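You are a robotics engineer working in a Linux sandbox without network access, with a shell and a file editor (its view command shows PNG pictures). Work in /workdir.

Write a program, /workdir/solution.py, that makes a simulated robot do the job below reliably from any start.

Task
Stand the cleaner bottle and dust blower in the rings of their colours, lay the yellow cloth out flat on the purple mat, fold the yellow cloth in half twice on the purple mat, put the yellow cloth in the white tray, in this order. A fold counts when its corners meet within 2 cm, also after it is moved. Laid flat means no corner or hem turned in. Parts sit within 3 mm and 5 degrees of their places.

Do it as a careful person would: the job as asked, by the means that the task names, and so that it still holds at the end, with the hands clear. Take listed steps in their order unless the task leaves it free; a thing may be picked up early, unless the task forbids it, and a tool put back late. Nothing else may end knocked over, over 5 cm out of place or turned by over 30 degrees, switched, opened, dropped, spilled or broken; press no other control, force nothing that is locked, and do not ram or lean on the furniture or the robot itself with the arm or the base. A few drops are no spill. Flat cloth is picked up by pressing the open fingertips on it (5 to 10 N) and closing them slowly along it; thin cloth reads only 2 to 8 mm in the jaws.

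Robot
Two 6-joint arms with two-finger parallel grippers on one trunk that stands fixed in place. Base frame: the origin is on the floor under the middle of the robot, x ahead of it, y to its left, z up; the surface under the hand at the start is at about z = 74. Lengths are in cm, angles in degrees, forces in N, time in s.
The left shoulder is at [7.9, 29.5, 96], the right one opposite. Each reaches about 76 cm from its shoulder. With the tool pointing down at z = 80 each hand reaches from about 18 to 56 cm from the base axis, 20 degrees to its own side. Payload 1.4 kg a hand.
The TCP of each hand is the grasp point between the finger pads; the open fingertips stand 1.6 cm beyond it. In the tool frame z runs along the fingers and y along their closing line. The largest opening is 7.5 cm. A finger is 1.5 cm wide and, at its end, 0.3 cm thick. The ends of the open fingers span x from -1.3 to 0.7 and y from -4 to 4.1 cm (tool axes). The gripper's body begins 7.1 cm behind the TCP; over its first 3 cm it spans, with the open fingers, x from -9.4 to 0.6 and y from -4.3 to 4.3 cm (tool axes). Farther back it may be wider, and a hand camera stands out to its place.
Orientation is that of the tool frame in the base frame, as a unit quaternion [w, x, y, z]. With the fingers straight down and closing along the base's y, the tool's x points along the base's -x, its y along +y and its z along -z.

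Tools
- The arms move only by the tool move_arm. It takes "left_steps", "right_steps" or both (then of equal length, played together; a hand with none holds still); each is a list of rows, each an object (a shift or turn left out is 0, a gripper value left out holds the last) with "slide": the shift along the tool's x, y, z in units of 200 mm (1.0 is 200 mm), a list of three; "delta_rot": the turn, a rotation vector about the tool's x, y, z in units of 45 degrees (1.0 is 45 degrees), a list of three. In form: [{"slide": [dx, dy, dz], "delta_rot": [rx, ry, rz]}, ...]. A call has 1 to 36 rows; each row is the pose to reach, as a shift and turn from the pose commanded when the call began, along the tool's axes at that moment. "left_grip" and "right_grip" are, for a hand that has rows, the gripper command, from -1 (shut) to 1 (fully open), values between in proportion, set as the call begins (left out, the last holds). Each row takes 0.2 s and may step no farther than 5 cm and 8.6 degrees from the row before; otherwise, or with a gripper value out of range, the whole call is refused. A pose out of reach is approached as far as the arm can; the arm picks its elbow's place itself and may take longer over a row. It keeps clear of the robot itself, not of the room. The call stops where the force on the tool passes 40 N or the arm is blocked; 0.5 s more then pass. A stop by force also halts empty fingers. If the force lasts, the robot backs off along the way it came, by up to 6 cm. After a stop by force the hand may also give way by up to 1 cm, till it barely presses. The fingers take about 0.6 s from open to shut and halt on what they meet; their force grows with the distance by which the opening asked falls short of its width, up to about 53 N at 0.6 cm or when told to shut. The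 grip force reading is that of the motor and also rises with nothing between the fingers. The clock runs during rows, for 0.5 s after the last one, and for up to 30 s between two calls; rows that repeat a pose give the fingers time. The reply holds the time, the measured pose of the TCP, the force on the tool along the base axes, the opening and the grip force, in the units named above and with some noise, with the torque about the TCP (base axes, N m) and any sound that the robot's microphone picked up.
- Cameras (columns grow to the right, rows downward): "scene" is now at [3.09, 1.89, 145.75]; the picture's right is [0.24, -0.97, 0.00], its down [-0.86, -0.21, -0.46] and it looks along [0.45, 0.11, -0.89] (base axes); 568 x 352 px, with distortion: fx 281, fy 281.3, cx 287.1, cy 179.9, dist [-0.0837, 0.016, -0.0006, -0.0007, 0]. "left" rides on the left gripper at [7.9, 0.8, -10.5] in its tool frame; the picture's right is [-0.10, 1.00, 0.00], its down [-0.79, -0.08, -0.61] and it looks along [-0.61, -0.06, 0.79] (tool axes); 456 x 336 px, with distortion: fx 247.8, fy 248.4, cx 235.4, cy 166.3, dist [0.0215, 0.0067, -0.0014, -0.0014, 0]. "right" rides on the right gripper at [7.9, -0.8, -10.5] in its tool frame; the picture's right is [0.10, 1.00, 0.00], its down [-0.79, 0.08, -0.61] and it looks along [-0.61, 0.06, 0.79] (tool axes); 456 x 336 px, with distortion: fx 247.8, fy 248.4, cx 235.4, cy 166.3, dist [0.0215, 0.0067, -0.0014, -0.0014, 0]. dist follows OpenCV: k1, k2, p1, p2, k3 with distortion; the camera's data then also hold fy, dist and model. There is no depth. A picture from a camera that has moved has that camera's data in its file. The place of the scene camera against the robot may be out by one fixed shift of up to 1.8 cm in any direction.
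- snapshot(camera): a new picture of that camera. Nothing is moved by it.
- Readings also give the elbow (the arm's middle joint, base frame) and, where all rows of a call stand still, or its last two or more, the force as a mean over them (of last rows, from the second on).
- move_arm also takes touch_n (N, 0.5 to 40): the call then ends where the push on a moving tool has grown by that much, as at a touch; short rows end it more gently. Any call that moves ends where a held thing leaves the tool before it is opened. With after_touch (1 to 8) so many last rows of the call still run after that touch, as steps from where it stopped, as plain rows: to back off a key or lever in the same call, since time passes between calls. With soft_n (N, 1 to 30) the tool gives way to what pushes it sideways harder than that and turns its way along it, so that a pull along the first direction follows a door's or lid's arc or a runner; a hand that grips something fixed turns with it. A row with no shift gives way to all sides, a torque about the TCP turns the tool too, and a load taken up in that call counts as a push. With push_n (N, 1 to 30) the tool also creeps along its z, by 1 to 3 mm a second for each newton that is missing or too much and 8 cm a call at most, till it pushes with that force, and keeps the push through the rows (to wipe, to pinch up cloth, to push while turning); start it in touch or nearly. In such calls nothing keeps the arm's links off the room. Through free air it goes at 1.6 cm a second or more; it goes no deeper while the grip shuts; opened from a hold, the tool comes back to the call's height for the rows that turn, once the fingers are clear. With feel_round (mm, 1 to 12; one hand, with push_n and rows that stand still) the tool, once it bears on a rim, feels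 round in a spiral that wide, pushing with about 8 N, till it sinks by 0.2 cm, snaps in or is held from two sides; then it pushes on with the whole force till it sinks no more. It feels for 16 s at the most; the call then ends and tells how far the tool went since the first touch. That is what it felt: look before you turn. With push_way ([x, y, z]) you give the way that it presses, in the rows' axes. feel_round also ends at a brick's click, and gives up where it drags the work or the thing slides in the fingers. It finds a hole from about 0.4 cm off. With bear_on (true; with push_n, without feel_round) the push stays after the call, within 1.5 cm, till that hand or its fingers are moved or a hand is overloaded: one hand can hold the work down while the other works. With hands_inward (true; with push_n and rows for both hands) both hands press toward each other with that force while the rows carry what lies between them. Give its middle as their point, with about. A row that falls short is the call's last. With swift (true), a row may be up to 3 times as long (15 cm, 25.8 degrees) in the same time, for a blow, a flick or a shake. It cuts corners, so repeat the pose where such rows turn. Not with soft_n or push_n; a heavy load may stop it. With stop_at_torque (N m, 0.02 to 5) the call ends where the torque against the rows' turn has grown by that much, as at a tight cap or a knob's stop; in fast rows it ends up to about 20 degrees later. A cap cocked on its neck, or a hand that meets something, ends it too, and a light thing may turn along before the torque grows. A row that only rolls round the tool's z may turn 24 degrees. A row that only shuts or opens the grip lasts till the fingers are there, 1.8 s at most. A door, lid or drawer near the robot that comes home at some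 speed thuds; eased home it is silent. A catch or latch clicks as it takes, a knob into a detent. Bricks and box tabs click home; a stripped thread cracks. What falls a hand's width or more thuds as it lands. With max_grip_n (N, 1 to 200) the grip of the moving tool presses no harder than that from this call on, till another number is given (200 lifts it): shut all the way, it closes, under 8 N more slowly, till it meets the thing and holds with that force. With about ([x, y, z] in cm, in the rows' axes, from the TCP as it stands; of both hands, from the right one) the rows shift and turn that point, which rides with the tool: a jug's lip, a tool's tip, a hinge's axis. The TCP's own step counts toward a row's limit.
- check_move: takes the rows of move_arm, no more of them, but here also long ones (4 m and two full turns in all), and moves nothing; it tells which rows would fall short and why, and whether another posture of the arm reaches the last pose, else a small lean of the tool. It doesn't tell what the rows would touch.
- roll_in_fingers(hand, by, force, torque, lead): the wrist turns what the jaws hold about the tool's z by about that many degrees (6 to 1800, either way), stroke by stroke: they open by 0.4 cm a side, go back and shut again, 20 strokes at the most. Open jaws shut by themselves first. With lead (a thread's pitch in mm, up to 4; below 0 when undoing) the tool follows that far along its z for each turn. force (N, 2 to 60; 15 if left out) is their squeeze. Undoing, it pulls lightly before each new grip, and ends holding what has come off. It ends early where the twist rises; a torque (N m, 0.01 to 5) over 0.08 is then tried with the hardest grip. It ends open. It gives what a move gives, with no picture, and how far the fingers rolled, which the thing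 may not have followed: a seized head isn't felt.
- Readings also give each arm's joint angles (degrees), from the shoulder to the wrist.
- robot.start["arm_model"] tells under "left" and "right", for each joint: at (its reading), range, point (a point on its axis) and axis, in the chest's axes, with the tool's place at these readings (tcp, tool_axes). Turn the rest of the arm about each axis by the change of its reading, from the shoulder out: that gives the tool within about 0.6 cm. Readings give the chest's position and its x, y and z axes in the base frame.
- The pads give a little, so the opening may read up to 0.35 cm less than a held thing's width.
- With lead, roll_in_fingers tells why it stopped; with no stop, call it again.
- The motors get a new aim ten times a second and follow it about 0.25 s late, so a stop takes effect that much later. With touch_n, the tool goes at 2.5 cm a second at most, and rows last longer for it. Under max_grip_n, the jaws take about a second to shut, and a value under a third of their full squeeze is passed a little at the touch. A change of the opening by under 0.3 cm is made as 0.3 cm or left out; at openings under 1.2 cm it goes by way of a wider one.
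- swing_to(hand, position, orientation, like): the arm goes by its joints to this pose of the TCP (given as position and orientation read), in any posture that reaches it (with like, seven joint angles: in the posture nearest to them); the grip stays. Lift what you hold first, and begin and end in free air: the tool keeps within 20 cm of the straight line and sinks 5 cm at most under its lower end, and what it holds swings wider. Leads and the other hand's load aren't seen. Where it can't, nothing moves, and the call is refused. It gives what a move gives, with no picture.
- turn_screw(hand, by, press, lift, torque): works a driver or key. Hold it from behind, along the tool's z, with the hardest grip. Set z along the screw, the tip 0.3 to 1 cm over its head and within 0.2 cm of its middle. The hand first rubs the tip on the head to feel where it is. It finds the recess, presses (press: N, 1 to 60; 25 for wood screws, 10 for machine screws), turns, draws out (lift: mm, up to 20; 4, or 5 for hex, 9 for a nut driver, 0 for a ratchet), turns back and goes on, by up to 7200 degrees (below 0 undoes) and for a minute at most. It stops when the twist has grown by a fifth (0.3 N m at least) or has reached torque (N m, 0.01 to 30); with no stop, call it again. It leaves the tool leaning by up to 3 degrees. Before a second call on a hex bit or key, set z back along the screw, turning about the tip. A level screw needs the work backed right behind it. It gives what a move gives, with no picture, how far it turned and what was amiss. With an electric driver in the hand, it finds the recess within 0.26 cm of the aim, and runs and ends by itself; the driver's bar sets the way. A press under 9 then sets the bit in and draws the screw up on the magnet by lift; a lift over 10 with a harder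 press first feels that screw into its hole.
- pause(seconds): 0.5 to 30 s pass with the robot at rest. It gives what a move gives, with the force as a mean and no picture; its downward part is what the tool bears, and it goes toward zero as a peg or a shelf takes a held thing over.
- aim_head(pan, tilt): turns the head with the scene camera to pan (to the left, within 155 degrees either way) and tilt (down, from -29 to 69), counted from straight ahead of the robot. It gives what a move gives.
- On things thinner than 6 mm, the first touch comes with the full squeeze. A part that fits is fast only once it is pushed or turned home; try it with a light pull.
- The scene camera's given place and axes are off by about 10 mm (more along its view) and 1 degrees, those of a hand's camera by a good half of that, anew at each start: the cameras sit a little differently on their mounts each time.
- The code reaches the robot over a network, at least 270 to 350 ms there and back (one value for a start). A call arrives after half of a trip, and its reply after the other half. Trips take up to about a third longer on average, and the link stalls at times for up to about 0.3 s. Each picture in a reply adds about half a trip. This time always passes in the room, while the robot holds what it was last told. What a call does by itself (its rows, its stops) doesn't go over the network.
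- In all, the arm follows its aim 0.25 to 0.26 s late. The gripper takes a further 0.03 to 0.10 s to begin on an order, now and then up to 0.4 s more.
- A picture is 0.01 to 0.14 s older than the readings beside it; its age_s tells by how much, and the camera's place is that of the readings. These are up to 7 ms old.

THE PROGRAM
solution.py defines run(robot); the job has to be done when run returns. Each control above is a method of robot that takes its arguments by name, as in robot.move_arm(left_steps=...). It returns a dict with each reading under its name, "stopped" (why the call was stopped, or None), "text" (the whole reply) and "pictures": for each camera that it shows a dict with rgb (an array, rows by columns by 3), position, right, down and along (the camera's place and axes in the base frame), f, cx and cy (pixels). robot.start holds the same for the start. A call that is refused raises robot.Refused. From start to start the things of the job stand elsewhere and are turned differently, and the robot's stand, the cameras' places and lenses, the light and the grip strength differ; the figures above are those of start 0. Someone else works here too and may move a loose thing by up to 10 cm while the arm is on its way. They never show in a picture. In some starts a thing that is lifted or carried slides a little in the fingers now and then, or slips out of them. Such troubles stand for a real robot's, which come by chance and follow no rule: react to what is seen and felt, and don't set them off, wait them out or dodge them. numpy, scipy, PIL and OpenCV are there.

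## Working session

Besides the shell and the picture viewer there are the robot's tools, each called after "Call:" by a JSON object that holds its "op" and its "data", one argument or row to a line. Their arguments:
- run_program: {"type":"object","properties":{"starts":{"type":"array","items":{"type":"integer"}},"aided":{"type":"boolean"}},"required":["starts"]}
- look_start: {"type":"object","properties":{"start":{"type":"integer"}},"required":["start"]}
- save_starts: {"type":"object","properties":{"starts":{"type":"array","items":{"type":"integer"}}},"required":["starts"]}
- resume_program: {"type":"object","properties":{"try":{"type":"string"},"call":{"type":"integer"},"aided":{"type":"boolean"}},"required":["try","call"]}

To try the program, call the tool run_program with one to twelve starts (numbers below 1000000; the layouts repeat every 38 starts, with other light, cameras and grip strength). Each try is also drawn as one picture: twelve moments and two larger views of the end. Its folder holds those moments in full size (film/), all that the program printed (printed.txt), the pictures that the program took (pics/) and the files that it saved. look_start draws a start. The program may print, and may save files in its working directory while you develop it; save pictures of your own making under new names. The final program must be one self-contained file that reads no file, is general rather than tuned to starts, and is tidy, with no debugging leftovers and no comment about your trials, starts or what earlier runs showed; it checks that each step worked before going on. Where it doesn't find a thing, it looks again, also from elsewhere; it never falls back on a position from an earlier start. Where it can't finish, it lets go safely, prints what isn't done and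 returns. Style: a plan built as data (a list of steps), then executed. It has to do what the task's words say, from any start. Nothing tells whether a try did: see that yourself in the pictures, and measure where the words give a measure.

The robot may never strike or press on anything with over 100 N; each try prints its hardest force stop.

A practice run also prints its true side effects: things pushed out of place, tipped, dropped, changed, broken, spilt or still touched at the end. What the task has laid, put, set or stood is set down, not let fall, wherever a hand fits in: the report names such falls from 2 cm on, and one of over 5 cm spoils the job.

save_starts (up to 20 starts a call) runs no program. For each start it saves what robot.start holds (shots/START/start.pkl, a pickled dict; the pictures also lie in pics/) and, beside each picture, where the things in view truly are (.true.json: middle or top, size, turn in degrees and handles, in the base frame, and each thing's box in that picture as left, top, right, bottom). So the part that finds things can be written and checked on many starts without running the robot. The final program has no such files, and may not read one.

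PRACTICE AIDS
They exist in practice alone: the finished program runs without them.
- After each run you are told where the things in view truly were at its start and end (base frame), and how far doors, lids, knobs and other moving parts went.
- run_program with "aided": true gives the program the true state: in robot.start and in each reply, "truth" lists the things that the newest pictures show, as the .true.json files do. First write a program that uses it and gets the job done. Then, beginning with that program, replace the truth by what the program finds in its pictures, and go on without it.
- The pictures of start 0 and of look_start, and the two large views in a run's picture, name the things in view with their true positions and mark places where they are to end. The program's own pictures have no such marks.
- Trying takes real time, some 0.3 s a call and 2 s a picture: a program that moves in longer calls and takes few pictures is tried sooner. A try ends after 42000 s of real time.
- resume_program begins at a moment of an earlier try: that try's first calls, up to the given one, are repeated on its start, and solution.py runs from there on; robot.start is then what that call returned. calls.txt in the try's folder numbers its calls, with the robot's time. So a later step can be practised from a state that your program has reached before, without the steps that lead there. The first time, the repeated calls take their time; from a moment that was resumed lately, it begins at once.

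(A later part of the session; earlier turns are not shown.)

```bash
cd /workdir && cat src/80_cloth.py
```

```text
# ---------------------------------------------------------------- handling the cloth

SIGN = {"left": 1, "right": -1}
PINCH = 4.0             # the opening from which the cloth is pinched up
EDGE_DEPTH = 1.45       # from a hem to the middle of a pinch that has one finger beyond the hem
TIP_DEPTH = 2.8         # from a tip to the middle of a pinch that has both fingers on the cloth
INSET = 1.6             # along a hem, from its end to a pinch
EMPTY = 0.08            # the opening under which the jaws hold nothing


class Draper:
    """Pinches up the cloth, carries it over the mat and lets go of it."""

    def __init__(self, worker):
        self.worker = worker
        self.rig, self.survey, self.arms = worker.rig, worker.survey, worker.arms
        self.held = set()

    def survey_bench(self):
        """Looks at the cloth and chooses the line along which it is laid: before the robot, on the mat, clear of the tray."""
        view = self.worker.overview()
        self.worker.locate_tray(view)
        x, y = self.survey.to_mat(np.mean([arm.linkage.base for arm in self.arms.values()], 0))
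        tray = self.survey.to_mat(self.worker.tray[0])[1] - TRAY[1] / 2
        middle = min(np.clip(y, -4.5, 2), tray - SIDE / 2 - 2)
        self.origin = np.array([x - 6, middle])
        self.near, self.wall, self.tray_side = -MAT[0] / 2 - self.origin[0], -52 - middle, tray - middle
        return Sheet(view, self.survey)

    def spot(self, ahead, aside):
        return self.survey.from_mat(self.origin + [ahead, aside])

    def on_bench(self, point):
        return self.survey.to_mat(point) - self.origin

    def on_mat(self, points):
        return bool(np.all(np.abs(self.survey.to_mat(points)) < MAT / 2))

    def above(self, point, height, axes):
        """Fingertips at a height over a point."""
        return at(point, self.worker.table + height), axes

    def tips(self, hand, ahead, aside, height, yaw, lean=8.0):
        """Fingertips over a spot of the bench; the yaw counts from its forward way and is kept within the wrist's range."""
        spot = self.spot(ahead, aside)
        way = self.arms[hand].bearing_to(spot)
        return self.above(spot, height, facing(way + np.clip(wrap(self.survey.mat_yaw + yaw - way), -105, 105), lean))

    def touching(self, point, axes, height):
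        """The tool's pose that has the fingertips at a height over a point."""
        return at(point, self.worker.table + height) - TIP * axes[:, 2], axes

    def place_of(self, hand):
        return self.worker.tips(hand)[0][:2]

    def height(self, hand):
        position, axes = self.arms[hand].pose
        return position[2] + TIP * axes[2, 2] - self.worker.table

    def sheet(self, camera="scene", height=0.2):
        return Sheet(self.survey.look(camera), self.survey, height)

    def postures(self, hand, point, ridge, lean=8, twists=(0, 15, -15, 30, -30), both_ways=True):
        """Ways to pinch at a point so that the pinched ridge runs along a way, the best first: merit and the tool's axes."""
        options = []
        for yaw in (0, 180)[:1 + both_ways]:
            for twist in twists:
                for tilt in {lean, -20, -8, 0, 16, 24, 31, 38, 44}:
                    axes = facing(bearing(ridge) + yaw + twist, tilt)
                    margin = self.worker.margin(hand, [self.touching(point, axes, height) for height in (0, 7)])
                    options.append((min(margin, 1.5) - 0.03 * abs(twist) - 0.01 * abs(tilt - lean) - 0.001 * yaw, axes))
        return sorted(options, key=lambda option: -option[0])

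    def pair_postures(self, points, ridges, **wishes):
        """Merit and axes of the best way for both hands to pinch at once."""
        options = [[(merit, axes, self.arms[hand].balls(self.touching(points[hand], axes, 0)))
                    for merit, axes in self.postures(hand, points[hand], ridges[hand], **wishes)[:14]] for hand in HANDS]
        pairs = [((a[0], b[0], min(room_between(a[2], b[2]) - ARMS_APART, 1.5)), a[1], b[1]) for a in options[0] for b in options[1]]
        merits, *axes = max(pairs, key=lambda pair: 2 * min(pair[0]) + sum(pair[0]))
        return min(merits), dict(zip(HANDS, axes))

    def hover(self, hand, point, axes, height=6.0):
        """Brings the opened fingers over a point."""
        if not self.worker.travel(hand, self.touching(point, axes, height), opening=PINCH, hold=1, max_grip_n=200):
            raise Setback(f"the {hand} hand does not get at the yellow cloth")

    def bear_down(self, hands, force, shifts=None, **options):
        """Keeps the fingertips pressed on the table, at rest or while they slide."""
        down = unit(np.mean([self.arms[hand].told[1].T @ -UP for hand in hands], 0))
        self.rig.move({hand: shifted(self.arms[hand].goal, at(shifts[hand], 0) if shifts else 0) for hand in hands},
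                      step=0.8, push_n=force, push_way=down.tolist(), **options)

    def settle(self, hands, force):
        """Lowers the fingertips till they bear on what is under them."""
        for _ in range(4):
            before = {hand: self.height(hand) for hand in hands}
            self.bear_down(hands, force, hold=3)
            if all(before[hand] - self.height(hand) < 0.3 for hand in hands):
                return

    def pinch(self, points, axes, tries=2):
        """Presses the open fingertips on the cloth and closes them along it; where that leaves them empty, harder."""
        for force in (6, 10)[:tries]:
            for height, step in ((2.4, 2), (0.7, 0.8)):
                self.rig.move({hand: self.touching(points[hand], axes[hand], height) for hand in points}, step=step, exact=True)
            self.settle(points, force)
            self.bear_down(points, force, hold=7, opening=0)
            self.held.update(points)
            if not self.worker.sweep({hand: [self.above(self.place_of(hand), 1.8, axes[hand])] for hand in points}, step=1):
                self.rig.grip(points, 0)
            points = {hand: points[hand] for hand in points if self.arms[hand].gap < EMPTY}
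            if not points:
                return
            self.held.difference_update(points)
            self.rig.grip(points, PINCH + 1)
        raise Setback("the fingers came up empty")

    def pinch_tip(self, hand, sheet, index):
        """Pinches a tip of the outline after a look at it from close by."""
        tip, inward, _ = sheet.corner(index)
        axes = self.postures(hand, tip + TIP_DEPTH * inward, inward)[0][1]
        self.hover(hand, tip + TIP_DEPTH * inward, axes)
        sheet = self.sheet(hand)
        tip, inward, _ = sheet.corner(sheet.extreme(-inward, tip))
        self.pinch({hand: tip + TIP_DEPTH * inward}, {hand: axes})

    @staticmethod
    def hem_grips(corners, hems):
        """Where the hands pinch a hem that runs anticlockwise from the left one's corner, and the ways along it."""
        ridges = {"left": hems["left"][0], "right": hems["right"][1]}
        return {hand: corners[hand] + INSET * ridges[hand] + SIGN[hand] * EDGE_DEPTH * left_of(ridges[hand]) for hand in HANDS}, ridges

    def hem_postures(self, corners, hems):
        return self.pair_postures(*self.hem_grips(corners, hems), twists=(0, 12, -12), both_ways=False)

    def pinch_hem(self, corners, hems, tries=2):
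        """Pinches both ends of a hem from its edge; gives the corners as the hands' cameras saw them."""
        points, axes = self.hem_grips(corners, hems)[0], self.hem_postures(corners, hems)[1]
        seen = {}
        for hand in HANDS:
            self.hover(hand, points[hand], axes[hand])
            seen[hand] = self.sheet(hand).corner_near(corners[hand], hems[hand], 2.5)
        self.pinch(self.hem_grips(seen, hems)[0], axes, tries)
        return seen

    def carry(self, ways, **options):
        if not self.worker.sweep(ways, **options) or any(self.arms[hand].gap < EMPTY for hand in self.held):
            raise Setback("the yellow cloth did not come along")

    def rise(self, hands, height=8.0):
        self.held.difference_update(hands)
        self.worker.sweep({hand: [shifted(self.worker.tips(hand), up * UP) for up in (1.5, height)] for hand in hands})

    def lower(self, hands, height):
        self.worker.sweep({hand: [self.above(self.place_of(hand), height, self.worker.tips(hand)[1])] for hand in hands},
                          step=0.6, exact=True)

    def release(self, *hands):
        """Sets the fingertips on the table and opens them there, which spreads the pinched ridge."""
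        self.lower(hands, -0.2)
        self.rig.grip(hands, PINCH)
        self.rise(hands)

    def put_down(self):
        """Lays down whatever the hands still hold, and gets them clear of it."""
        holding = [hand for hand in HANDS if hand in self.held and self.arms[hand].gap >= EMPTY]
        for hand in HANDS:
            if hand not in holding and length(self.arms[hand].pose[0] - self.worker.parked(hand)[0]) > 2:
                self.rig.grip([hand], PINCH)
                self.rise([hand], max(2, 10 - self.height(hand)))
                self.worker.park(hand)
        if holding:
            middle = self.on_bench(np.mean([self.place_of(hand) for hand in holding], 0))
            shift = self.spot(*np.clip(middle, (32, self.wall + 28), (52, self.tray_side - 18))) - self.spot(*middle)
            self.worker.sweep({hand: [self.above(self.place_of(hand) + shift, height, self.worker.tips(hand)[1])
                                      for height in (max(self.height(hand), 7), 2)] for hand in holding})
            self.release(*holding)
        self.held.clear()

    def apart(self):
        return length(self.place_of("left") - self.place_of("right"))


class Spreader(Draper):
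    """Lays the cloth out flat."""

    def trail(self):
        """Lets the cloth hang from the right hand and trails it over the bench; a corner ends farthest from the hand."""
        start = np.array([38.0, min(self.tray_side - 11, 17)])
        way = heading(-math.degrees(math.asin(min((start[1] - self.wall - 11) / 54, 1))))
        start[0] -= 14 * way[0]
        lifted = (self.on_bench(self.place_of("right")) + start) / 2
        self.carry({"right": [self.tips("right", *lifted, 36, 30), self.tips("right", *start, 52, 60)]}, step=2.8, hold=4)
        self.carry({"right": [self.tips("right", *(start + far * way), height, yaw)
                              for far, height, yaw in ((1, 47, 60), (38, 8, 50), (54, 3, 45))]})

    def fetch(self, sheet, index):
        """Lifts the cloth with the left hand and lays it where the right one gets at it."""
        self.pinch_tip("left", sheet, index)
        here = self.on_bench(self.place_of("left"))
        self.carry({"left": [self.tips("left", *here, 20, -20), self.tips("left", 34, min(here[1], 12), 46, -30),
                             self.tips("left", 34, 6, 30, -30), self.tips("left", 36, -10, 3, -40)]})
        self.release("left")

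    def reachable_tips(self, hand, sheet):
        return [index for index in sheet.tips() if self.postures(hand, *sheet.corner(index)[:2])[0][0] > 0.6]

    def carry_pair(self, stations, **options):
        """Carries the cloth between both hands; a station gives ahead, aside, height, their distance and their yaw inward."""
        self.carry({hand: [self.tips(hand, ahead, aside + sign * span / 2, height, -sign * yaw)
                           for ahead, aside, height, span, yaw in stations] for hand, sign in SIGN.items()}, **options)

    def middle(self):
        return self.on_bench((self.place_of("left") + self.place_of("right")) / 2)

    def lay_forward(self, span):
        """Hangs the cloth up near the robot and lays it down away from it: its free hem ends near and clean."""
        near, aside = max(self.near + 2, 25), min(self.tray_side - 12 - span / 2, 0)
        half_way = (self.middle() + [near + 6, aside]) / 2
        self.carry_pair([(*half_way, 18, min(span, self.apart()) - 1, 45), (near + 3, aside, 39, span - 0.5, 45),
                         (near, aside, 37, span, 45)], hold=4)
        self.carry_pair([(near, aside, 34, span, 45), (near + 27, aside, 7, span, 30), (62, aside, 2, span, 10),
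                         (63, aside, 1.5, span - 0.6, 10)])
        self.release(*HANDS)

    def lay_backward(self, span):
        """Hangs the cloth up far from the robot, lays it down toward it and strokes the held corners out."""
        end = max(self.near + 9, 33)
        half_way = (self.middle() + [58, 0]) / 2
        self.carry_pair([(*half_way, 20, span - 0.5, 90), (60, 0, 39, span, 90), (68, 0, 39, span, 90)], hold=4)
        self.carry_pair([(67, 0, 34, span, 90), (end + 8, 0, 6, span, 90), (end + 1, 0, 2.5, span, 90), (end, 0, 2, span - 0.4, 90)])
        self.lower(HANDS, 0.3)
        self.bear_down(HANDS, 5, hold=3)
        stroke = {hand: self.spot(-6, 0.5 * sign) - self.spot(0, 0) for hand, sign in SIGN.items()}
        self.bear_down(HANDS, 5, stroke, hold=1, opening=PINCH)
        self.rise(HANDS)

    def open_out(self, sheet, attempt):
        """Gets a corner of the heap into the right hand, a shoulder into the left one, and lays the cloth down by them."""
        tips = self.reachable_tips("right", sheet)
        if not tips:
            tips = self.reachable_tips("left", sheet)
            if not tips:
                raise Setback("no hand gets at the yellow cloth")
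            return self.fetch(sheet, tips[attempt % len(tips)])
        index = tips[attempt % len(tips)]
        for last in (False, True):
            self.pinch_tip("right", sheet, index)
            self.trail()
            sheet, held = self.sheet(), self.place_of("right")
            distances = length(sheet.points - held)
            index = distances.argmax()
            if last or distances[index] > DIAGONAL - 9:
                break
            self.release("right")
        options = []
        for side in (1, -1):
            way = side * left_of(unit(sheet.points[index] - held))
            shoulder = sheet.points[np.where((distances > 25) & (distances < SIDE), sheet.points @ way, -np.inf).argmax()]
            along = unit(held - shoulder)
            point = shoulder - 2.4 * way + 1.5 * along
            merit, axes = self.postures("left", point, along)[0]
            options.append((min((shoulder - held) @ way, 10) + 3 * merit, point, axes))
        _, point, axes = max(options, key=lambda option: option[0])
        self.hover("left", point, axes)
        self.pinch({"left": point}, {"left": axes})
        self.lay_forward(self.apart())

    def hems_of(self, sheet):
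        """Stretches of the outline that may be whole hems, the cleanest first: their flaw and the indices of their ends."""
        tips, found = sheet.tips(), []
        for first in tips:
            for last in tips:
                span = length(sheet.points[first] - sheet.points[last])
                if 24 < span < SIDE + 2 and sheet.bulge(first, last) < 6:
                    angles = sum(max(abs(sheet.corner(index)[2] - 95) - 15, 0) for index in (first, last))
                    found.append((max(SIDE - 2 - span, 0) + max(sheet.bulge(first, last) - 1.6, 0) + angles / 10, first, last))
        return sorted(found)

    def lay_by_clean_hem(self, sheet):
        """Lays the cloth down by a clean hem, if there is one that the hands can pinch from its edge."""
        for flaw, *ends in self.hems_of(sheet):
            corners = dict(zip(HANDS, sheet.points[ends]))
            hems = {hand: sheet.hems(index, 6) for hand, index in zip(HANDS, ends)}
            if flaw < 1 and self.hem_postures(corners, hems)[0] > 0:
                self.pinch_hem(corners, hems)
                self.lay_backward(min(self.apart() + 2, SIDE - 2 * INSET))
                return True
        return False

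    def lay_by_tips(self, sheet):
        """Lays the cloth down by the best two neighbouring tips that the hands get at."""
        options = []
        for flaw, *ends in self.hems_of(sheet)[:5]:
            ends.sort(key=lambda index: -self.on_bench(sheet.points[index])[1])
            tips, ridges, _ = (dict(zip(HANDS, values)) for values in zip(*map(sheet.corner, ends)))
            merit, axes = self.pair_postures({hand: tips[hand] + TIP_DEPTH * ridges[hand] for hand in HANDS}, ridges,
                                             twists=(0, 25, -25, 50, -50, 75, -75))
            if merit > -1:
                options.append((flaw - 2 * merit, tips, ridges, axes))
        if not options:
            return False
        _, tips, ridges, axes = min(options, key=lambda option: option[0])
        points = {}
        for hand in HANDS:
            self.hover(hand, tips[hand] + TIP_DEPTH * ridges[hand], axes[hand])
            close = self.sheet(hand)
            points[hand] = close.points[close.extreme(-ridges[hand], tips[hand])] + TIP_DEPTH * ridges[hand]
        self.pinch(points, axes)
        self.lay_forward(min(self.apart() + 1, SIDE - 1.4 * TIP_DEPTH))
        return True

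    def is_flat(self, sheet):
        """Whether the cloth lies flat on the mat, where it can be folded."""
        quad = Quad(sheet, self.survey.mat_yaw)
        ahead, aside = self.on_bench(quad.middle)
        return (quad.measures(SIDE, SIDE, 1.1) and quad.ragged < 1.0 and quad.blunt < 1.3 and self.on_mat(quad.corners) and
                40 < ahead < 51 and abs(aside) < 4 and abs(wrap(bearing(quad.ahead) - self.survey.mat_yaw)) < 12)

    def spread(self):
        heaps = 0
        for _ in range(14):
            try:
                sheet = self.survey_bench()
                if self.is_flat(sheet):
                    return
                if not (sheet.share > 0.6 and (self.lay_by_clean_hem(sheet) or self.lay_by_tips(sheet))):
                    heaps += 1
                    self.open_out(sheet, heaps - 1)
            except Setback:
                self.put_down()
        raise Trouble("the yellow cloth does not lie flat")
```

```bash
cd /workdir && cat src/85_fold.py src/90_plan.py
```

```text
HALF = SIDE / 2 - 0.3       # the width of a folded half


class Folder(Draper):
    """Folds the flat cloth twice and draws it into the tray."""

    def lying(self, depth, width, leeway, what):
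        """The edges of the cloth, if it lies on the mat with these measures."""
        quad = Quad(self.survey_bench(), self.survey.mat_yaw)
        if not (quad.measures(depth, width, leeway) and quad.ragged < 2 and self.on_mat(quad.corners)):
            raise Setback(f"the yellow cloth does not lie {what} on the mat")
        return quad

    def pat(self, places, way, stack):
        """Lets go, strokes the freed edge over to its place with the rear finger and pats it down."""
        opening = 3.0
        self.rig.grip(places, opening)
        self.held.clear()
        self.worker.sweep({hand: [self.above(place + (opening / 2 - short) * way, stack + height, self.worker.tips(hand)[1])
                                  for short, height in ((1.7, 0.6), (0.7, 0.3))] for hand, place in places.items()},
                          step=0.8, exact=True)
        self.settle(places, 3)
        self.rise(places)

    def far_corners(self, quad, guess, reach):
        """The far corners as the hands' cameras see them; one that is hidden is taken to have moved like the other."""
        shifts = {}
        for hand, k in (("left", 2), ("right", 1)):
            try:
                shifts[hand] = self.sheet(hand).corner_near(guess[hand], quad.hems(k), reach, on_mat=True) - guess[hand]
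            except Setback:
                pass
        return {hand: guess[hand] + shifts.get(hand, shifts.get(other(hand), 0)) for hand in HANDS}

    def fold_away(self):
        """Takes the near hem with both hands and lays it on the far one."""
        quad = self.lying(SIDE, SIDE, 1.6, "flat")
        self.pinch_hem({"left": quad.corners[3], "right": quad.corners[0]}, {"left": quad.hems(3), "right": quad.hems(0)}, tries=1)
        span = self.apart() + 0.2
        # Lifting the near hem draws the far one toward the robot, to where the hands reach it well.
        drawn = np.clip(self.on_bench(quad.corners[1:3].mean(0))[0] - 52, 6.5, 11.5)
        far = {"left": quad.corners[2] - drawn * quad.ahead, "right": quad.corners[1] - drawn * quad.ahead}
        leans = {hand: next((lean for lean in (20, 14, 8, 2, -4) if self.worker.margin(hand, [
            self.touching(far[hand] - short * quad.ahead - sign * 0.8 * quad.left, facing(bearing(-sign * quad.left), lean), height)
            for short, height in ((0, 0), (0, 5), (4, 3), (8, 6))]) > 1.2), -10) for hand, sign in SIGN.items()}

        def hands_at(corners, *stations):
            left = unit(corners["left"] - corners["right"])
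            middle = (corners["left"] + corners["right"]) / 2 - 0.3 * left
            return {hand: [self.above(middle + short * left_of(left) + sign * span / 2 * left, height, facing(bearing(-sign * left), leans[hand]))
                           for short, height in stations] for hand, sign in SIGN.items()}

        self.carry(hands_at({"left": quad.corners[3], "right": quad.corners[0]}, (-EDGE_DEPTH, drawn + 7.6)), step=2)
        for station, reach in (((17, 12.5), 4), ((8, 6), 3)):
            self.carry(hands_at(far, station), step=2, hold=1)
            far = self.far_corners(quad, far, reach)
        self.carry(hands_at(far, (4.6, 3.2), (2.6, 1.1)), step=1.6, hold=1)
        self.pat({hand: far[hand] - 0.8 * sign * quad.left for hand, sign in SIGN.items()}, quad.ahead, 0.5)
        self.lying(HALF, SIDE, 1.7, "folded")

    def pinch_left_edge(self, place, along, lean):
        """Pinches all layers of an edge that has the cloth on its right."""
        inward = -left_of(along)
        axes = self.postures("left", place + EDGE_DEPTH * inward, along, lean, twists=(0,), both_ways=False)[0][1]
        self.hover("left", place + EDGE_DEPTH * inward, axes)
        place = place + (EDGE_DEPTH - 0.15 + self.sheet("left", 0.3).edge_offset(place, inward, 2.5)) * inward
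        self.pinch({"left": place}, {"left": axes}, tries=1)
        return place, axes

    def fold_across(self):
        """Takes the left end of the strip and lays it on the right one."""
        quad = self.lying(HALF, SIDE, 1.7, "folded")
        inset = 5.3
        place, axes = self.pinch_left_edge(quad.corners[2] + inset * quad.hems(2)[0], quad.ahead, 25)
        drawn = np.clip(self.tray_side - 5 - self.on_bench(place)[1], 0, 3)
        self.carry({"left": [self.above(place + drawn * quad.left, 11, axes)]})
        guess = quad.corners[1] + (drawn + 4) * quad.left
        corner = self.sheet().corner_near(guess, quad.hems(1), 4, on_mat=True)
        edge, axes = corner + inset * quad.hems(1)[1], facing(bearing(quad.ahead), 38)
        self.carry({"left": [self.above(edge + 17 * quad.left, 13, axes)]}, step=2)
        self.carry({"left": [self.above(edge + short * quad.left, height, axes) for short, height in ((4.4, 3.9), (2.4, 1.8))]},
                   step=1.6, hold=1)
        self.pat({"left": edge - 0.5 * quad.left}, -quad.left, 1.0)
        self.brush(Quad(self.survey_bench(), self.survey.mat_yaw))
        self.lying(HALF, HALF, 2.2, "folded twice")

    def brush(self, quad):
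        """Strokes over the corner that hung free in the second fold and lands turned in."""
        way = heading(bearing(quad.ahead) - 120)
        corner, axes = quad.corners[0] + 1.4 * quad.ahead, facing(bearing(-way), 10)
        self.hover("right", corner - 13 * way, axes)
        self.worker.sweep({"right": [self.above(corner - far * way, height, axes)
                                     for far, height in ((13, 2.4), (10, 1.9), (-2, 1.9), (-3, 6))]}, step=1.2, exact=True)

    def in_compartment(self):
        """Whether the folded cloth lies in the tray's large compartment."""
        middle, yaw = self.worker.in_tray(CLOTH_SPOT), self.worker.tray[1]
        quad = Quad(Sheet(self.worker.overview(), self.survey, TRAY_FLOOR + 0.4), yaw)
        inside = np.abs((quad.corners - middle[:2]) @ turn([0, 0, yaw])[:2, :2]).max() < COMPARTMENT / 2 + 0.5
        return inside and quad.measures(HALF, HALF, 2.8)

    def draw_into_tray(self):
        """Draws the cloth by its last fold over the tray's rim, so that its layers stay together."""
        worker, quad = self.worker, self.lying(HALF, HALF, 2.2, "folded twice")
        place, axes = self.pinch_left_edge(quad.corners[2:].mean(0), quad.ahead, 10)
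        way = [(worker.in_tray((CLOTH_SPOT[0], aside), height), facing(worker.tray[1], 10))
               for aside, height in ((-20, 6), (-15, 8), (-3, 8), (3, 5), (7.6, 2.6), (8.4, 1.8))]
        ahead = [tips for tips in way if (tips[0][:2] - place) @ quad.left > 3]
        self.carry({"left": [self.above(place + quad.left, 2, axes)] + ahead}, step=1.5, hold=1)
        self.rig.grip(["left"], 3)
        self.rise(["left"], 10)
        if not self.in_compartment():
            raise Setback("the yellow cloth does not lie folded in the tray")


# ---------------------------------------------------------------- the plan

# What is to be done, by whom and how, and how many steps to go back after a setback.
Step = collections.namedtuple("Step", "words hand act arguments back")
PLAN = [Step("stand the cleaner bottle in the blue ring", Stander, Stander.stand, (BOTTLE,), 0),
        Step("stand the dust blower in the red ring", Stander, Stander.stand, (BLOWER,), 0),
        Step("lay the yellow cloth flat on the mat", Spreader, Spreader.spread, (), 0),
        Step("fold the yellow cloth in half", Folder, Folder.fold_away, (), 1),
        Step("fold the yellow cloth in half again", Folder, Folder.fold_across, (), 2),
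        Step("put the yellow cloth in the tray", Folder, Folder.draw_into_tray, (), 3)]
SETBACKS = 4


def run(robot):
    worker = Worker(robot)
    crafts = {kind: kind(worker) for kind in (Stander, Spreader, Folder)}
    done, setbacks = 0, 0
    try:
        worker.calibrate()
        while done < len(PLAN):
            step = PLAN[done]
            try:
                getattr(crafts[step.hand], step.act.__name__)(*step.arguments)
                done += 1
            except Setback as setback:
                crafts[step.hand].put_down()
                setbacks += 1
                if setbacks > SETBACKS:
                    raise Trouble(setback)
                done -= step.back
    except (Trouble, robot.Refused) as trouble:
        print(f"Stopped: {trouble}. Not done: {'; '.join(step.words for step in PLAN[done:])}.")
    worker.park()
```

```bash
cd /workdir && cat dev/b.sh dev/hooks.py dev/x.py dev/y.py; cat dev/e40.py; cat dev/e30.py; ls dev
```

```text
#!/bin/bash
cd /workdir; cat src/*.py dev/hooks.py dev/x.py dev/y.py dev/$1.py > solution.py; python -m py_compile solution.py && echo built


import pickle, time, sys, os
TAGS = []; TAG = [None]; WORK = []
LOG = []
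OUT = open('dbg.txt', 'w')
np.set_printoptions(suppress=True, linewidth=220, precision=2)
def dbg(*a): print('[%d]' % len(LOG), *a, file=OUT, flush=True)
_call = Rig.call
def _logged(self, name, **kw):
    t0 = time.time()
    r = _call(self, name, **kw)
    LOG.append((name, {k: (v if not k.endswith('_steps') else len(v)) for k, v in kw.items()}, {k: v for k, v in r.items() if k != 'text'}, time.time() - t0))
    if name == 'snapshot':
        f = sys._getframe(1); names = []
        while f and len(names) < 1:
            if f.f_code.co_name not in ('look', 'sheet', 'overview', 'g', 'call', '<lambda>'): names.append(f.f_code.co_name)
            f = f.f_back
        TAGS.append((TAG[0] or names[0], len(LOG))); TAG[0] = None
        c = next((t for t in r.get('truth', []) if 'cloth' in t['name']), None)
        if c and kw['camera'] == 'scene' and WORK and WORK[0].tray and WORK[1:]: dbg('  <%s>' % TAGS[-1][0], cloth_text(c))
    for k, v in r.items():
        if 'out of reach' in k: dbg('   REACH', k[:10], v[:120])
    if r.get('stopped') and not (kw.get('touch_n') and 'as much as was asked' in r['stopped']): dbg('   STOPPED', r['stopped'][:150])
    return r
Rig.call = _logged
def truth(robot, key, top=False):
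    for r in [l[2] for l in LOG[::-1]] + [robot.start]:
        for t in r.get('truth', []):
            if key in t['name'] and ('top' in t) == top: return t
def dump(robot, extra=None):
    pickle.dump(dict(start=robot.start, log=LOG, extra=extra), open('log.pkl', 'wb'))
def short(v):
    if isinstance(v, Shape): return v.name
    if isinstance(v, View): return '<%s>' % getattr(v, 'name', '')
    if isinstance(v, np.ndarray):
        if v.shape == (3, 3): return 'R(z=%s)' % v[:, 2].round(2)
        return str(v.round(2)) if v.size < 13 else '<%s>' % (v.shape,)
    if isinstance(v, (tuple, list)): return '(' + ', '.join(short(x) for x in v[:6]) + ')'
    if isinstance(v, dict): return '{' + ', '.join(f'{short(k)}: {short(x)}' for k, x in v.items()) + '}'
    if isinstance(v, (float, np.floating)): return '%.2f' % v
    return str(v)[:40]
def trace(cls, *names, args=False):
    for name in names:
        def make(f, name):
            def g(self, *a, **k):
                t0 = time.process_time(); r = f(self, *a, **k)
                dbg(name, short(a) if args else '', '->', short(r), '(%.1fs)' % (time.process_time() - t0) if time.process_time() - t0 > 1 else ''); return r
            return g
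        setattr(cls, name, make(getattr(cls, name), name))
def save_state(w, name):
    sv = w.survey
    pickle.dump(dict(state=sv.state, prior=sv.prior, mounts=sv.mounts, tray=w.tray, poses={t.name: p for t, p in w.poses.items()}, told={h: a.told for h, a in w.arms.items()},
                     start={k: v for k, v in w.rig.robot.start.items() if k in ('arm_model', 'chest position')}, call=len(LOG)), open(name + '.pkl', 'wb'))
    dbg('saved', name)
def load_state(robot, path):
    S = pickle.load(open('/workdir/runs/' + path + '.pkl', 'rb'))
    robot.start.update(S['start'])
    w = Worker(robot); sv = w.survey; sv.state, sv.prior, sv.mounts, w.tray = S['state'], S['prior'], S['mounts'], S['tray']
    for t in RINGS:
        if t.name in S['poses']: w.poses[t] = S['poses'][t.name]
    for h, a in w.arms.items(): a.offsets = sv.state[sv.PARTS[h]][:6]; a.told = S['told'][h]
    return w
def now(): return next((l[2]['t'] for l in LOG[::-1] if 't' in l[2]), 0)
def own(C):
    w = WORK[0]; tm = truth(w.rig.robot, 'mat', True); C = np.array(C, float)
    return at(w.survey.from_mat((C[:, :2] - tm['top'][:2]) @ turn([0, 0, 45 * round(w.survey.mat_yaw / 45)])[:2, :2]), C[:, 2] - 74) if tm else C
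def cloth_text(c):
    C = own(c['own_corners'])
    return 't=%.0f open %.2f top %.1f ' % (now(), c['lies_open'], c['top_z'] - 74) + ' '.join('(%.1f %.1f %.1f)' % tuple(p) for p in C) + ' sides ' + str(length(C - np.roll(C, -1, 0)).round(1))
def peek(tag, cam='scene'):
    TAG[0] = tag; return WORK[0].survey.look(cam)
def after(cls, name, f):
    old = getattr(cls, name)
    def g(self, *a, **k):
        r = old(self, *a, **k); f(self, r, *a, **k); return r
    setattr(cls, name, g)
def before(cls, name, f):
    old = getattr(cls, name)
    def g(self, *a, **k):
        f(self, *a, **k); return old(self, *a, **k)
    setattr(cls, name, g)
def start_number(): return int(os.getcwd().split('start')[-1])
def watch_margin(w, ways, **k):
    for h, way in ways.items():
        rows = in_steps([w.tips(h)], zip(way), 4, 20); m = [w.margin(h, [w.reaching(h, r[0])]) for r in rows]
        if min(m) < 0.3: dbg('   margin', h, '%.1f' % min(m), 'at', rows[int(np.argmin(m))][0][0])
before(Worker, 'sweep', watch_margin)
import traceback
def true_cloth():
    c = next((t for t in LOG[-1][2].get('truth', []) if 'cloth' in t['name']), None)
    return (own(c['own_corners']), c) if c else (None, None)
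def gaps_text(kind):
    C, c = true_cloth()
    if C is None: return ''
    D = length(C[:, None] - C[None])
    if kind == 1:
        pairs = min((((0, 1), (2, 3)), ((0, 3), (1, 2))), key=lambda p: max(D[q] for q in p))
        out = []
        for a, b in sorted(pairs, key=lambda q: -C[q[0], 1]):
            if C[a, 2] < C[b, 2]: a, b = b, a
            out.append('%.2f (%.1f %.1f %.1f)' % (D[a, b], *(C[a] - C[b])))
        return 'max %.2f  L %s R %s' % (max(D[q] for q in pairs), *out)
    m = C.mean(0) * [1, 1, 0]
    return 'max %.2f ' % D.max() + ' '.join('(%.1f %.1f %.1f)' % tuple(p - m) for p in C[np.argsort(-C[:, 2])])
def quad_text(s, q):
    t = 'sides %s ragged %.1f blunt %.1f mid %s yaw %.0f' % (q.sides.round(1), q.ragged, q.blunt, s.on_bench(q.middle).round(1), bearing(q.ahead) - s.survey.mat_yaw)
    return t
_sb = Setback.__init__
def _setback(self, *a):
    f = sys._getframe(1); names = []
    while f and len(names) < 4: names.append(f.f_code.co_name); f = f.f_back
    dbg('  !! SETBACK', *a, '<'.join(names)); Exception.__init__(self, *a)
Setback.__init__ = _setback
def _init(s, r, robot):
    if not WORK: WORK.append(s)
after(Worker, '__init__', _init)
def _stood(s, r, thing):
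    dbg('== stood', thing.name, 't=%.0f' % now())
    if thing is BLOWER: WORK.append(1); save_state(s.worker, 'stood')
after(Stander, 'stand', _stood)
def announce(cls, *names):
    for n in names: before(cls, n, lambda s, *a, n=n, **k: dbg('-- %s' % n, short([x for x in a if isinstance(x, (float, int, str))]), 't=%.0f' % now()))
announce(Spreader, 'trail', 'fetch', 'lay_forward', 'lay_backward', 'open_out')
announce(Draper, 'put_down')
announce(Folder, 'fold_away', 'fold_across', 'brush', 'draw_into_tray')
after(Draper, 'pinch', lambda s, r, points, axes, *a, **k: dbg('   pinched', ' '.join('%s %s yaw %.0f lean %.0f gap %.2f' % (h, s.on_bench(p).round(1), wrap(bearing(axes[h][:2, 1]) - 90), math.degrees(math.acos(min(1, -axes[h][2, 2]))), s.arms[h].gap) for h, p in points.items())))
def _flat(s, r, sheet):
    q = Quad(sheet, s.survey.mat_yaw); dbg('   flat?', r, 'share %.2f' % sheet.share, quad_text(s, q))
    if r: dbg('== FLAT t=%.0f' % now(), cloth_text(true_cloth()[1]) if true_cloth()[1] else ''); save_state(s.worker, 'flat')
after(Spreader, 'is_flat', _flat)
after(Spreader, 'hems_of', lambda s, r, sheet: dbg('   hems', ' '.join('%.1f:%s-%s' % (f, s.on_bench(sheet.points[a]).round(), s.on_bench(sheet.points[b]).round()) for f, a, b in r[:3])))
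_lying = Folder.lying
def lying(s, depth, width, leeway, what):
    caller = sys._getframe(1).f_code.co_name
    TAG[0] = what.replace(' ', '_'); sb = s.survey_bench
    def spy():
        sheet = sb(); dbg('   lying', what, quad_text(s, Quad(sheet, s.survey.mat_yaw)))
        if (caller, what) == ('fold_away', 'folded'): dbg('== FOLD1', gaps_text(1))
        if (caller, what) == ('fold_across', 'folded twice'): dbg('== FOLD2', gaps_text(2))
        return sheet
    s.survey_bench = spy
    try: return _lying(s, depth, width, leeway, what)
    finally: del s.survey_bench
Folder.lying = lying
before(Folder, 'brush', lambda s, q: dbg('   unbrushed', gaps_text(2)))
after(Folder, 'in_compartment', lambda s, r: dbg('== TRAY', r, gaps_text(2), 't=%.0f' % now()))
def _corner(s, r, place, hems, reach, on_mat=False):
    C, c = true_cloth()
    if C is not None:
        k = length(C[:, :2] - r).argmin(); dbg('   corner', LOG[-1][1].get('camera'), 'guess off', (place - C[k, :2]).round(1), 'seen off', (r - C[k, :2]).round(2), 'z %.1f' % C[k, 2])
after(Sheet, 'corner_near', _corner)
def resumed(robot, state):
    w = load_state(robot, state); WORK.append(1)
    for a in w.arms.values(): a.told = a.read; a.adrift = True
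    w.rig.move({h: a.goal for h, a in w.arms.items()})
    return w
def run_number(): return int(os.getcwd().split('/')[-1].split('_')[0])
whole = run
def guarded(f):
    def run(robot):
        try: f(robot)
        except (Trouble, Setback) as e: dbg('TROUBLE', e); peek('trouble')
        except Exception: dbg('CRASH', traceback.format_exc())
        finally: dbg('== END t=%.0f' % now()); dump(robot, TAGS)
    return run
def corners_now(d, tag='c'):
    peek(tag); return true_cloth()[0]
def true_quad(d):
    C = corners_now(d)[:, :2]; m = C.mean(0)
    return C[[np.argmax((C - m) @ heading(a)) for a in (-135, -45, 45, 135)]]
def mid_fold(d, P, way=-1, inset=1.5, lean=8, lift=20.5, end=None, drag=4, opening=4.5, force=10):
    "P: near right, far right, far left, near left"
    mids = {'right': P[:2].mean(0), 'left': P[2:].mean(0)}; left = unit(mids['left'] - mids['right'])
    points = {h: mids[h] - s * inset * left for h, s in SIGN.items()}
    axes = {h: facing(bearing(-s * left), lean) for h, s in SIGN.items()}
    d.rig.move({h: d.worker.route(h, d.touching(points[h], axes[h], 5)) for h in HANDS}, opening=opening, hold=1, max_grip_n=200)
    d.rig.move({h: d.touching(points[h], axes[h], 0.8) for h in HANDS}, step=1.2, exact=True); d.settle(HANDS, force)
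    d.bear_down(HANDS, force, hold=7, opening=0); d.held.update(HANDS); Q = true_quad(d)
    dbg('pinch', *['%s gap %.2f far-near %.2f' % (h, d.arms[h].gap, length(Q[b] - d.arms[h].pose[0][:2]) - length(Q[a] - d.arms[h].pose[0][:2])) for h, a, b in (('left', 3, 2), ('right', 0, 1))])
    span = d.apart(); x0, y0 = d.on_bench((d.place_of("left") + d.place_of("right")) / 2)
    def st(*S): return {h: [d.above(d.spot(x, y + s * (span + e) / 2), z, facing(d.survey.mat_yaw - 90 * s, lean)) for x, y, z, e in S] for h, s in SIGN.items()}
    end = end or (33 if way < 0 else 50); top = end - way * (17.7 + drag)
    d.carry(st((x0, y0, 10, 0), ((x0 + top) / 2, 0, lift, 0.2), (top - 2 * way, 0, lift, 0.2)), step=2, hold=2)
    dbg('hanging', corners_now(d, 'hang').round(1).tolist())
    d.carry(st((top, 0, 17, 0.2), (top + way * 13, 0, 5, 0.2), (end - way, 0, 2, 0.2), (end, 0, 1.5, 0)), step=1.6, hold=1)
    corners_now(d, 'laid'); dbg('laid', gaps_text(1))
    d.rig.grip(HANDS, 3); d.rise(HANDS); d.worker.park(); corners_now(d, 'fold1'); dbg('== FOLD1', gaps_text(1))
def probe(d, h, p, axes, opening, force, tag, lift=5, back=True, **kw):
    w = d.worker
    w.travel(h, d.touching(p, axes, 5), opening=opening, hold=1, max_grip_n=200)
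    d.rig.move({h: d.touching(p, axes, 1.0)}, step=1.2, exact=True); d.settle([h], force); h0 = d.height(h)
    d.bear_down([h], force, hold=8, opening=0, **kw); g0 = d.arms[h].gap
    w.sweep({h: [d.above(d.place_of(h), lift, axes)]}, step=1.5)
    peek(tag); dbg('>>', tag, 'opening', opening, 'force', force, 'h %.2f' % h0, 'gap', g0, d.arms[h].gap)
    if back:
        d.lower([h], 0.2); d.bear_down([h], 5, hold=5, opening=opening); d.rise([h], 6)
def pre_ridge(d, h, p, yaw, opening, lean=10):
    axes = facing(yaw, lean); w = d.worker
    w.travel(h, d.touching(p, axes, 5), opening=opening, hold=1, max_grip_n=200)
    d.rig.move({h: d.touching(p, axes, 0.9)}, step=1.2, exact=True); d.settle([h], 6)
    d.bear_down([h], 6, hold=8, opening=0); dbg('ridge gap', d.arms[h].gap)
    w.sweep({h: [d.above(d.place_of(h), 1.0, axes)]}, step=1); d.rig.grip([h], 3); d.rise([h], 7)
def hem_pairs(d):
    C = corners_now(d)[:, :2]; k = min(((0, 1, 2, 3), (0, 3, 1, 2)), key=lambda p: length(C[p[0]] - C[p[1]]))
    return sorted([C[list(k[:2])].mean(0), C[list(k[2:])].mean(0)], key=lambda p: -p[1])
def ridge_fold(d, S, N, lift=7, opening=7.5, at_share=0.5, tip=1.5, roll=35, top=19.5, drag=4, end=7, lean=5):
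    w, h = d.worker, 'left'; n = unit(N - S); left = left_of(n); axes = facing(bearing(n), lean)
    probe(d, h, S + 1.5 * n, axes, opening, 8, 'spine', lift=lift, back=False); peek('spine', h)
    d.lower([h], lift - 3); d.rig.grip([h], 4.5)
    w.sweep({h: [d.above(d.place_of(h), 9, axes)]}); peek('ridge', h); peek('ridge')
    c = S + (N - S) * at_share - 0.8 * n
    w.sweep({h: [d.above(c, 9, axes)]}); w.sweep({h: [d.above(c, tip, axes)]}, step=1.5, exact=True); peek('around', h)
    d.rig.grip([h], 0); dbg('ridge gap', d.arms[h].gap); peek('shut', h)
    e = c + end * left; s = e - (16 + drag) * left
    rolled = lambda a: turn(at(n, 0) * a) @ axes
    w.sweep({h: [d.above(c, 10, axes), d.above((c + s) / 2, top, axes), d.above(s - 2 * left, top, axes)]}, step=2, hold=2); peek('hang'); peek('hang', h); dbg('hang', gaps_text(2))
    w.sweep({h: [d.above(s, 15, rolled(-roll / 3)), d.above(s + 11 * left, 5, rolled(-roll)), d.above(e - left, 2, rolled(-roll)), d.above(e, 1.2, rolled(-roll))]}, step=1.6, hold=1)
    peek('laid'); dbg('laid', gaps_text(2)); peek('laid', h)
    d.rig.grip([h], 3); w.sweep({h: [d.above(e + 4 * left, 4, rolled(-roll)), d.above(e + 6 * left, 10, axes)]}); peek('free', h); w.park(); peek('fold2'); dbg('== FOLD2', gaps_text(2))

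def to_tray(d, place, axes, up=8, end=8.4):
    w = d.worker; base = facing(w.tray[1], 0).T; rel = facing(d.survey.mat_yaw, 0).T @ axes
    way = [(w.in_tray((CLOTH_SPOT[0], aside), height), facing(w.tray[1], 0) @ rel) for aside, height in ((-20, up - 2), (-15, up), (-3, up), (3, 5), (end - .8, 2.6), (end, 1.6))]
    ahead = [tips for tips in way if (tips[0][:2] - place)[1] > 3]
    w.sweep({'left': [d.above(place + [0, 1], 2, axes)] + ahead}, step=1.5, hold=1); peek('in'); dbg('in', gaps_text(2), d.arms['left'].gap)
def tray_across(d, opening=4.5):
    w = d.worker; q = Quad(d.survey_bench(), 0); p = q.corners[2:].mean(0) - 1.5 * q.left; axes = facing(bearing(-q.left), 8)
    probe(d, 'left', p, axes, opening, 8, 'edge', lift=2, back=False); dbg('pinched', gaps_text(2)); peek('edge', 'left')
    to_tray(d, p, axes, end=7)
    d.lower(['left'], 1.0); d.bear_down(['left'], 4, hold=3); d.bear_down(['left'], 4, hold=5, opening=opening + .5); d.rise(['left'], 8); peek('tray', 'left'); w.park(); peek('tray'); dbg('== TRAY', gaps_text(2))
def go(robot):
    w = resumed(robot, '018_start0/stood'); d = Folder(w); q = Quad(d.survey_bench(), 0); dbg('quad off', (q.corners - true_quad(d)).round(2).tolist())
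    mid_fold(d, q.corners, way=-1)
    q = Quad(d.survey_bench(), 0); dbg(quad_text(d, q), 'N off', q.corners[1:3].mean(0) - np.mean(hem_pairs(d), 0))
    ridge_fold(d, q.corners[[0, 3]].mean(0), q.corners[1:3].mean(0))
    tray_across(d)
run = guarded(go)
run = guarded(whole)
b.sh
base.py
calib.py
calib2.py
calls.py
cam.py
cl.py
d.sh
e1.py
e10.py
e11.py
e12.py
e13.py
e14.py
e15.py
e16.py
e17.py
e18.py
e19.py
e2.py
e20.py
e21.py
e22.py
e23.py
e3.py
e30.py
e31.py
e32.py
e33.py
e34.py
e35.py
e36.py
e37.py
e38.py
e39.py
e4.py
e40.py
e5.py
e6.py
e7.py
e8.py
e9.py
first.py
g.py
hooks.py
k1.py
kin.py
lib.py
mock.py
mont.py
off.py
p.py
replay.py
rolls.py
s.sh
seq.py
t.py
t2.py
t3.py
t4.py
t5.py
t6.py
top.py
x.py
y.py
z.py
```

```bash
cd /workdir && cat dev/s.sh dev/seq.py dev/g.py dev/k1.py dev/calls.py; ls runs | tail -40
```

```text
#!/bin/bash
# short log of runs
for r in "$@"; do echo "#### $r"; grep -E "^\[[0-9]+\] (--|==|  !!|   flat\?|   STOPPED|   REACH|   lying|CRASH|TROUBLE|   unbr)" runs/$r/dbg.txt | grep -v "stood\|trail" | sed -e 's/the commanded pose is now.*//' -e 's/stopped in row//' -e 's/ragged/r/; s/blunt/b/; s/share//; s/sides//; s/False/F/' | cut -c1-150; done
# usage: seq.py N runs...: first N bench pictures of each run, one row each
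import sys,pickle,numpy as np,cv2
sys.path.insert(0,'/workdir/dev')
from mont import mont
N=int(sys.argv[1]); ims=[];labs=[]; skip=int(sys.argv[2])
for run in sys.argv[3:]:
    D=pickle.load(open(f'/workdir/runs/{run}/log.pkl','rb')); L=D['log']
    P=[(t,n) for t,n in D['extra'] if L[n-1][1]['camera']=='scene' and t in('survey_bench','flat','folded','folded_twice','in_compartment','spy','trouble')][skip:skip+N]
    for t,n in P:
        im=L[n-1][2]['pictures']['scene']['rgb']; ims.append(np.ascontiguousarray(cv2.resize(im[70:270,170:420],(375,300),interpolation=cv2.INTER_CUBIC))); labs.append(f'{run[9:]} {n}')
    for _ in range(N-len(P)): ims.append(np.zeros((300,375,3),np.uint8)); labs.append('')
mont(ims,'/workdir/view/a.png',N,min(1,1900/375/N),labs)
# usage: g.py run [xscale] [ccols] [substring filters]: montage of tagged pictures
import sys,pickle,numpy as np
sys.path.insert(0,'/workdir/dev')
from mont import mont
scale=.75; cols=4; runs=[]; filt=[]
for a in sys.argv[1:]:
    if a[0]=='x' and a[1] in '.0123': scale=float(a[1:])
    elif a[0]=='c' and a[1:].isdigit(): cols=int(a[1:])
    elif '_start' in a: runs.append(a)
    else: filt.append(a)
ims=[];labs=[]
for run in runs:
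    D=pickle.load(open(f'/workdir/runs/{run}/log.pkl','rb')); L=D['log']
    for tag,n in D['extra']:
        c=L[n-1][1]['camera']
        if filt and not any((f==tag+':'+c or f==tag or (f.endswith('*') and tag.startswith(f[:-1])) or f==':'+c) for f in filt): continue
        im=L[n-1][2]['pictures'][c]['rgb']
        ims.append(np.ascontiguousarray(np.array(__import__('cv2').resize(im[40:280,122:448],(456,336))) if c=='scene' else im[::-1,::-1])); labs.append(f'{run[9:]} {n} {tag}')
mont(ims,'/workdir/view/a.png',cols,scale,labs)
import sys
src=open('/workdir/dev/mock.py').read().split("for n in sys.argv")[0]; exec(src)
def setup(n):
    r=Mock(n); w=r.w=Worker(r); T=r.T; yaw=-45 if n==14 else 0
    w.survey.state[33:36]=*T['mat_top']['top'][:2],yaw
    tr=T.get('tray') or T.get('tray_top'); w.tray=(np.array((tr.get('centre') or tr['top'])[:2]),yaw); w.locate_tray=lambda v:True
    for t in RINGS: w.poses[t]=w.in_tray(RING_SPOTS[t]),np.eye(3)
    for h in HANDS: r.pose[h]=w.parked(h); w.arms[h].take(r.reply()); w.arms[h].told=w.arms[h].read
    d=Folder(w); r.poly=np.array([[30,-10],[40,-10],[40,0],[30,0.]]); d.survey_bench(); return r,w,d
if __name__=='__main__':
  r,w,d=setup(int(sys.argv[1]))
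  print(w.survey.mat_middle,d.spot(0,0),d.near,d.tray_side)
  for beta in (0,-20,-35,-45,-60,-90,-120,-135,-145,-160,-180):
    out=[]
    for c in ((40,0),(44,0),(48,0),(44,-6),(44,6)):
        u=heading(beta); P={h:d.spot(*c)-s*7.3*u for h,s in SIGN.items()}
        m,ax=d.pair_postures(P,{'left':u,'right':-u},twists=(0,))
        f=lambda a:'%4.0f/%3.0f'%(wrap(bearing(a[:2,1])-90), math.degrees(math.asin(a[:2,2]@heading(bearing(a[:2,1])-90))))
        out.append('%5.1f %s %s'%(m,f(ax['left']),f(ax['right'])))
    print('%4d'%beta,' | '.join(out))
import sys,pickle
L=pickle.load(open(f'/workdir/runs/{sys.argv[1]}/log.pkl','rb'))['log']
a,b=int(sys.argv[2]),int(sys.argv[3])
for i,l in list(enumerate(L,1))[a-1:b]:
    r=l[2]; print(i,l[0],{k:(round(v,2) if isinstance(v,float) else v) for k,v in l[1].items() if k!='push_way'},r.get('t'),*[(h[0],r.get(h+'_position'),r.get(h+'_finger_gap'),r.get(h+'_finger_force')) for h in ('left','right') if h+'_steps' in l[1]])
038_start0
039_start0
040_start0
041_start0
042_start0
043_start0
044_start0
045_start0
046_start0
047_start0
048_start0
049_start0
050_start0
051_start0
052_start0
052_start1
052_start10
052_start2
052_start27
052_start3
052_start4
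052_start5
052_start6
052_start7
052_start8
052_start9
053_start8
054_start0
055_start0
056_start0
057_start0
058_start0
059_start0
060_start0
061_start0
062_start0
063_start0
064_start0
065_start0
066_start0
```

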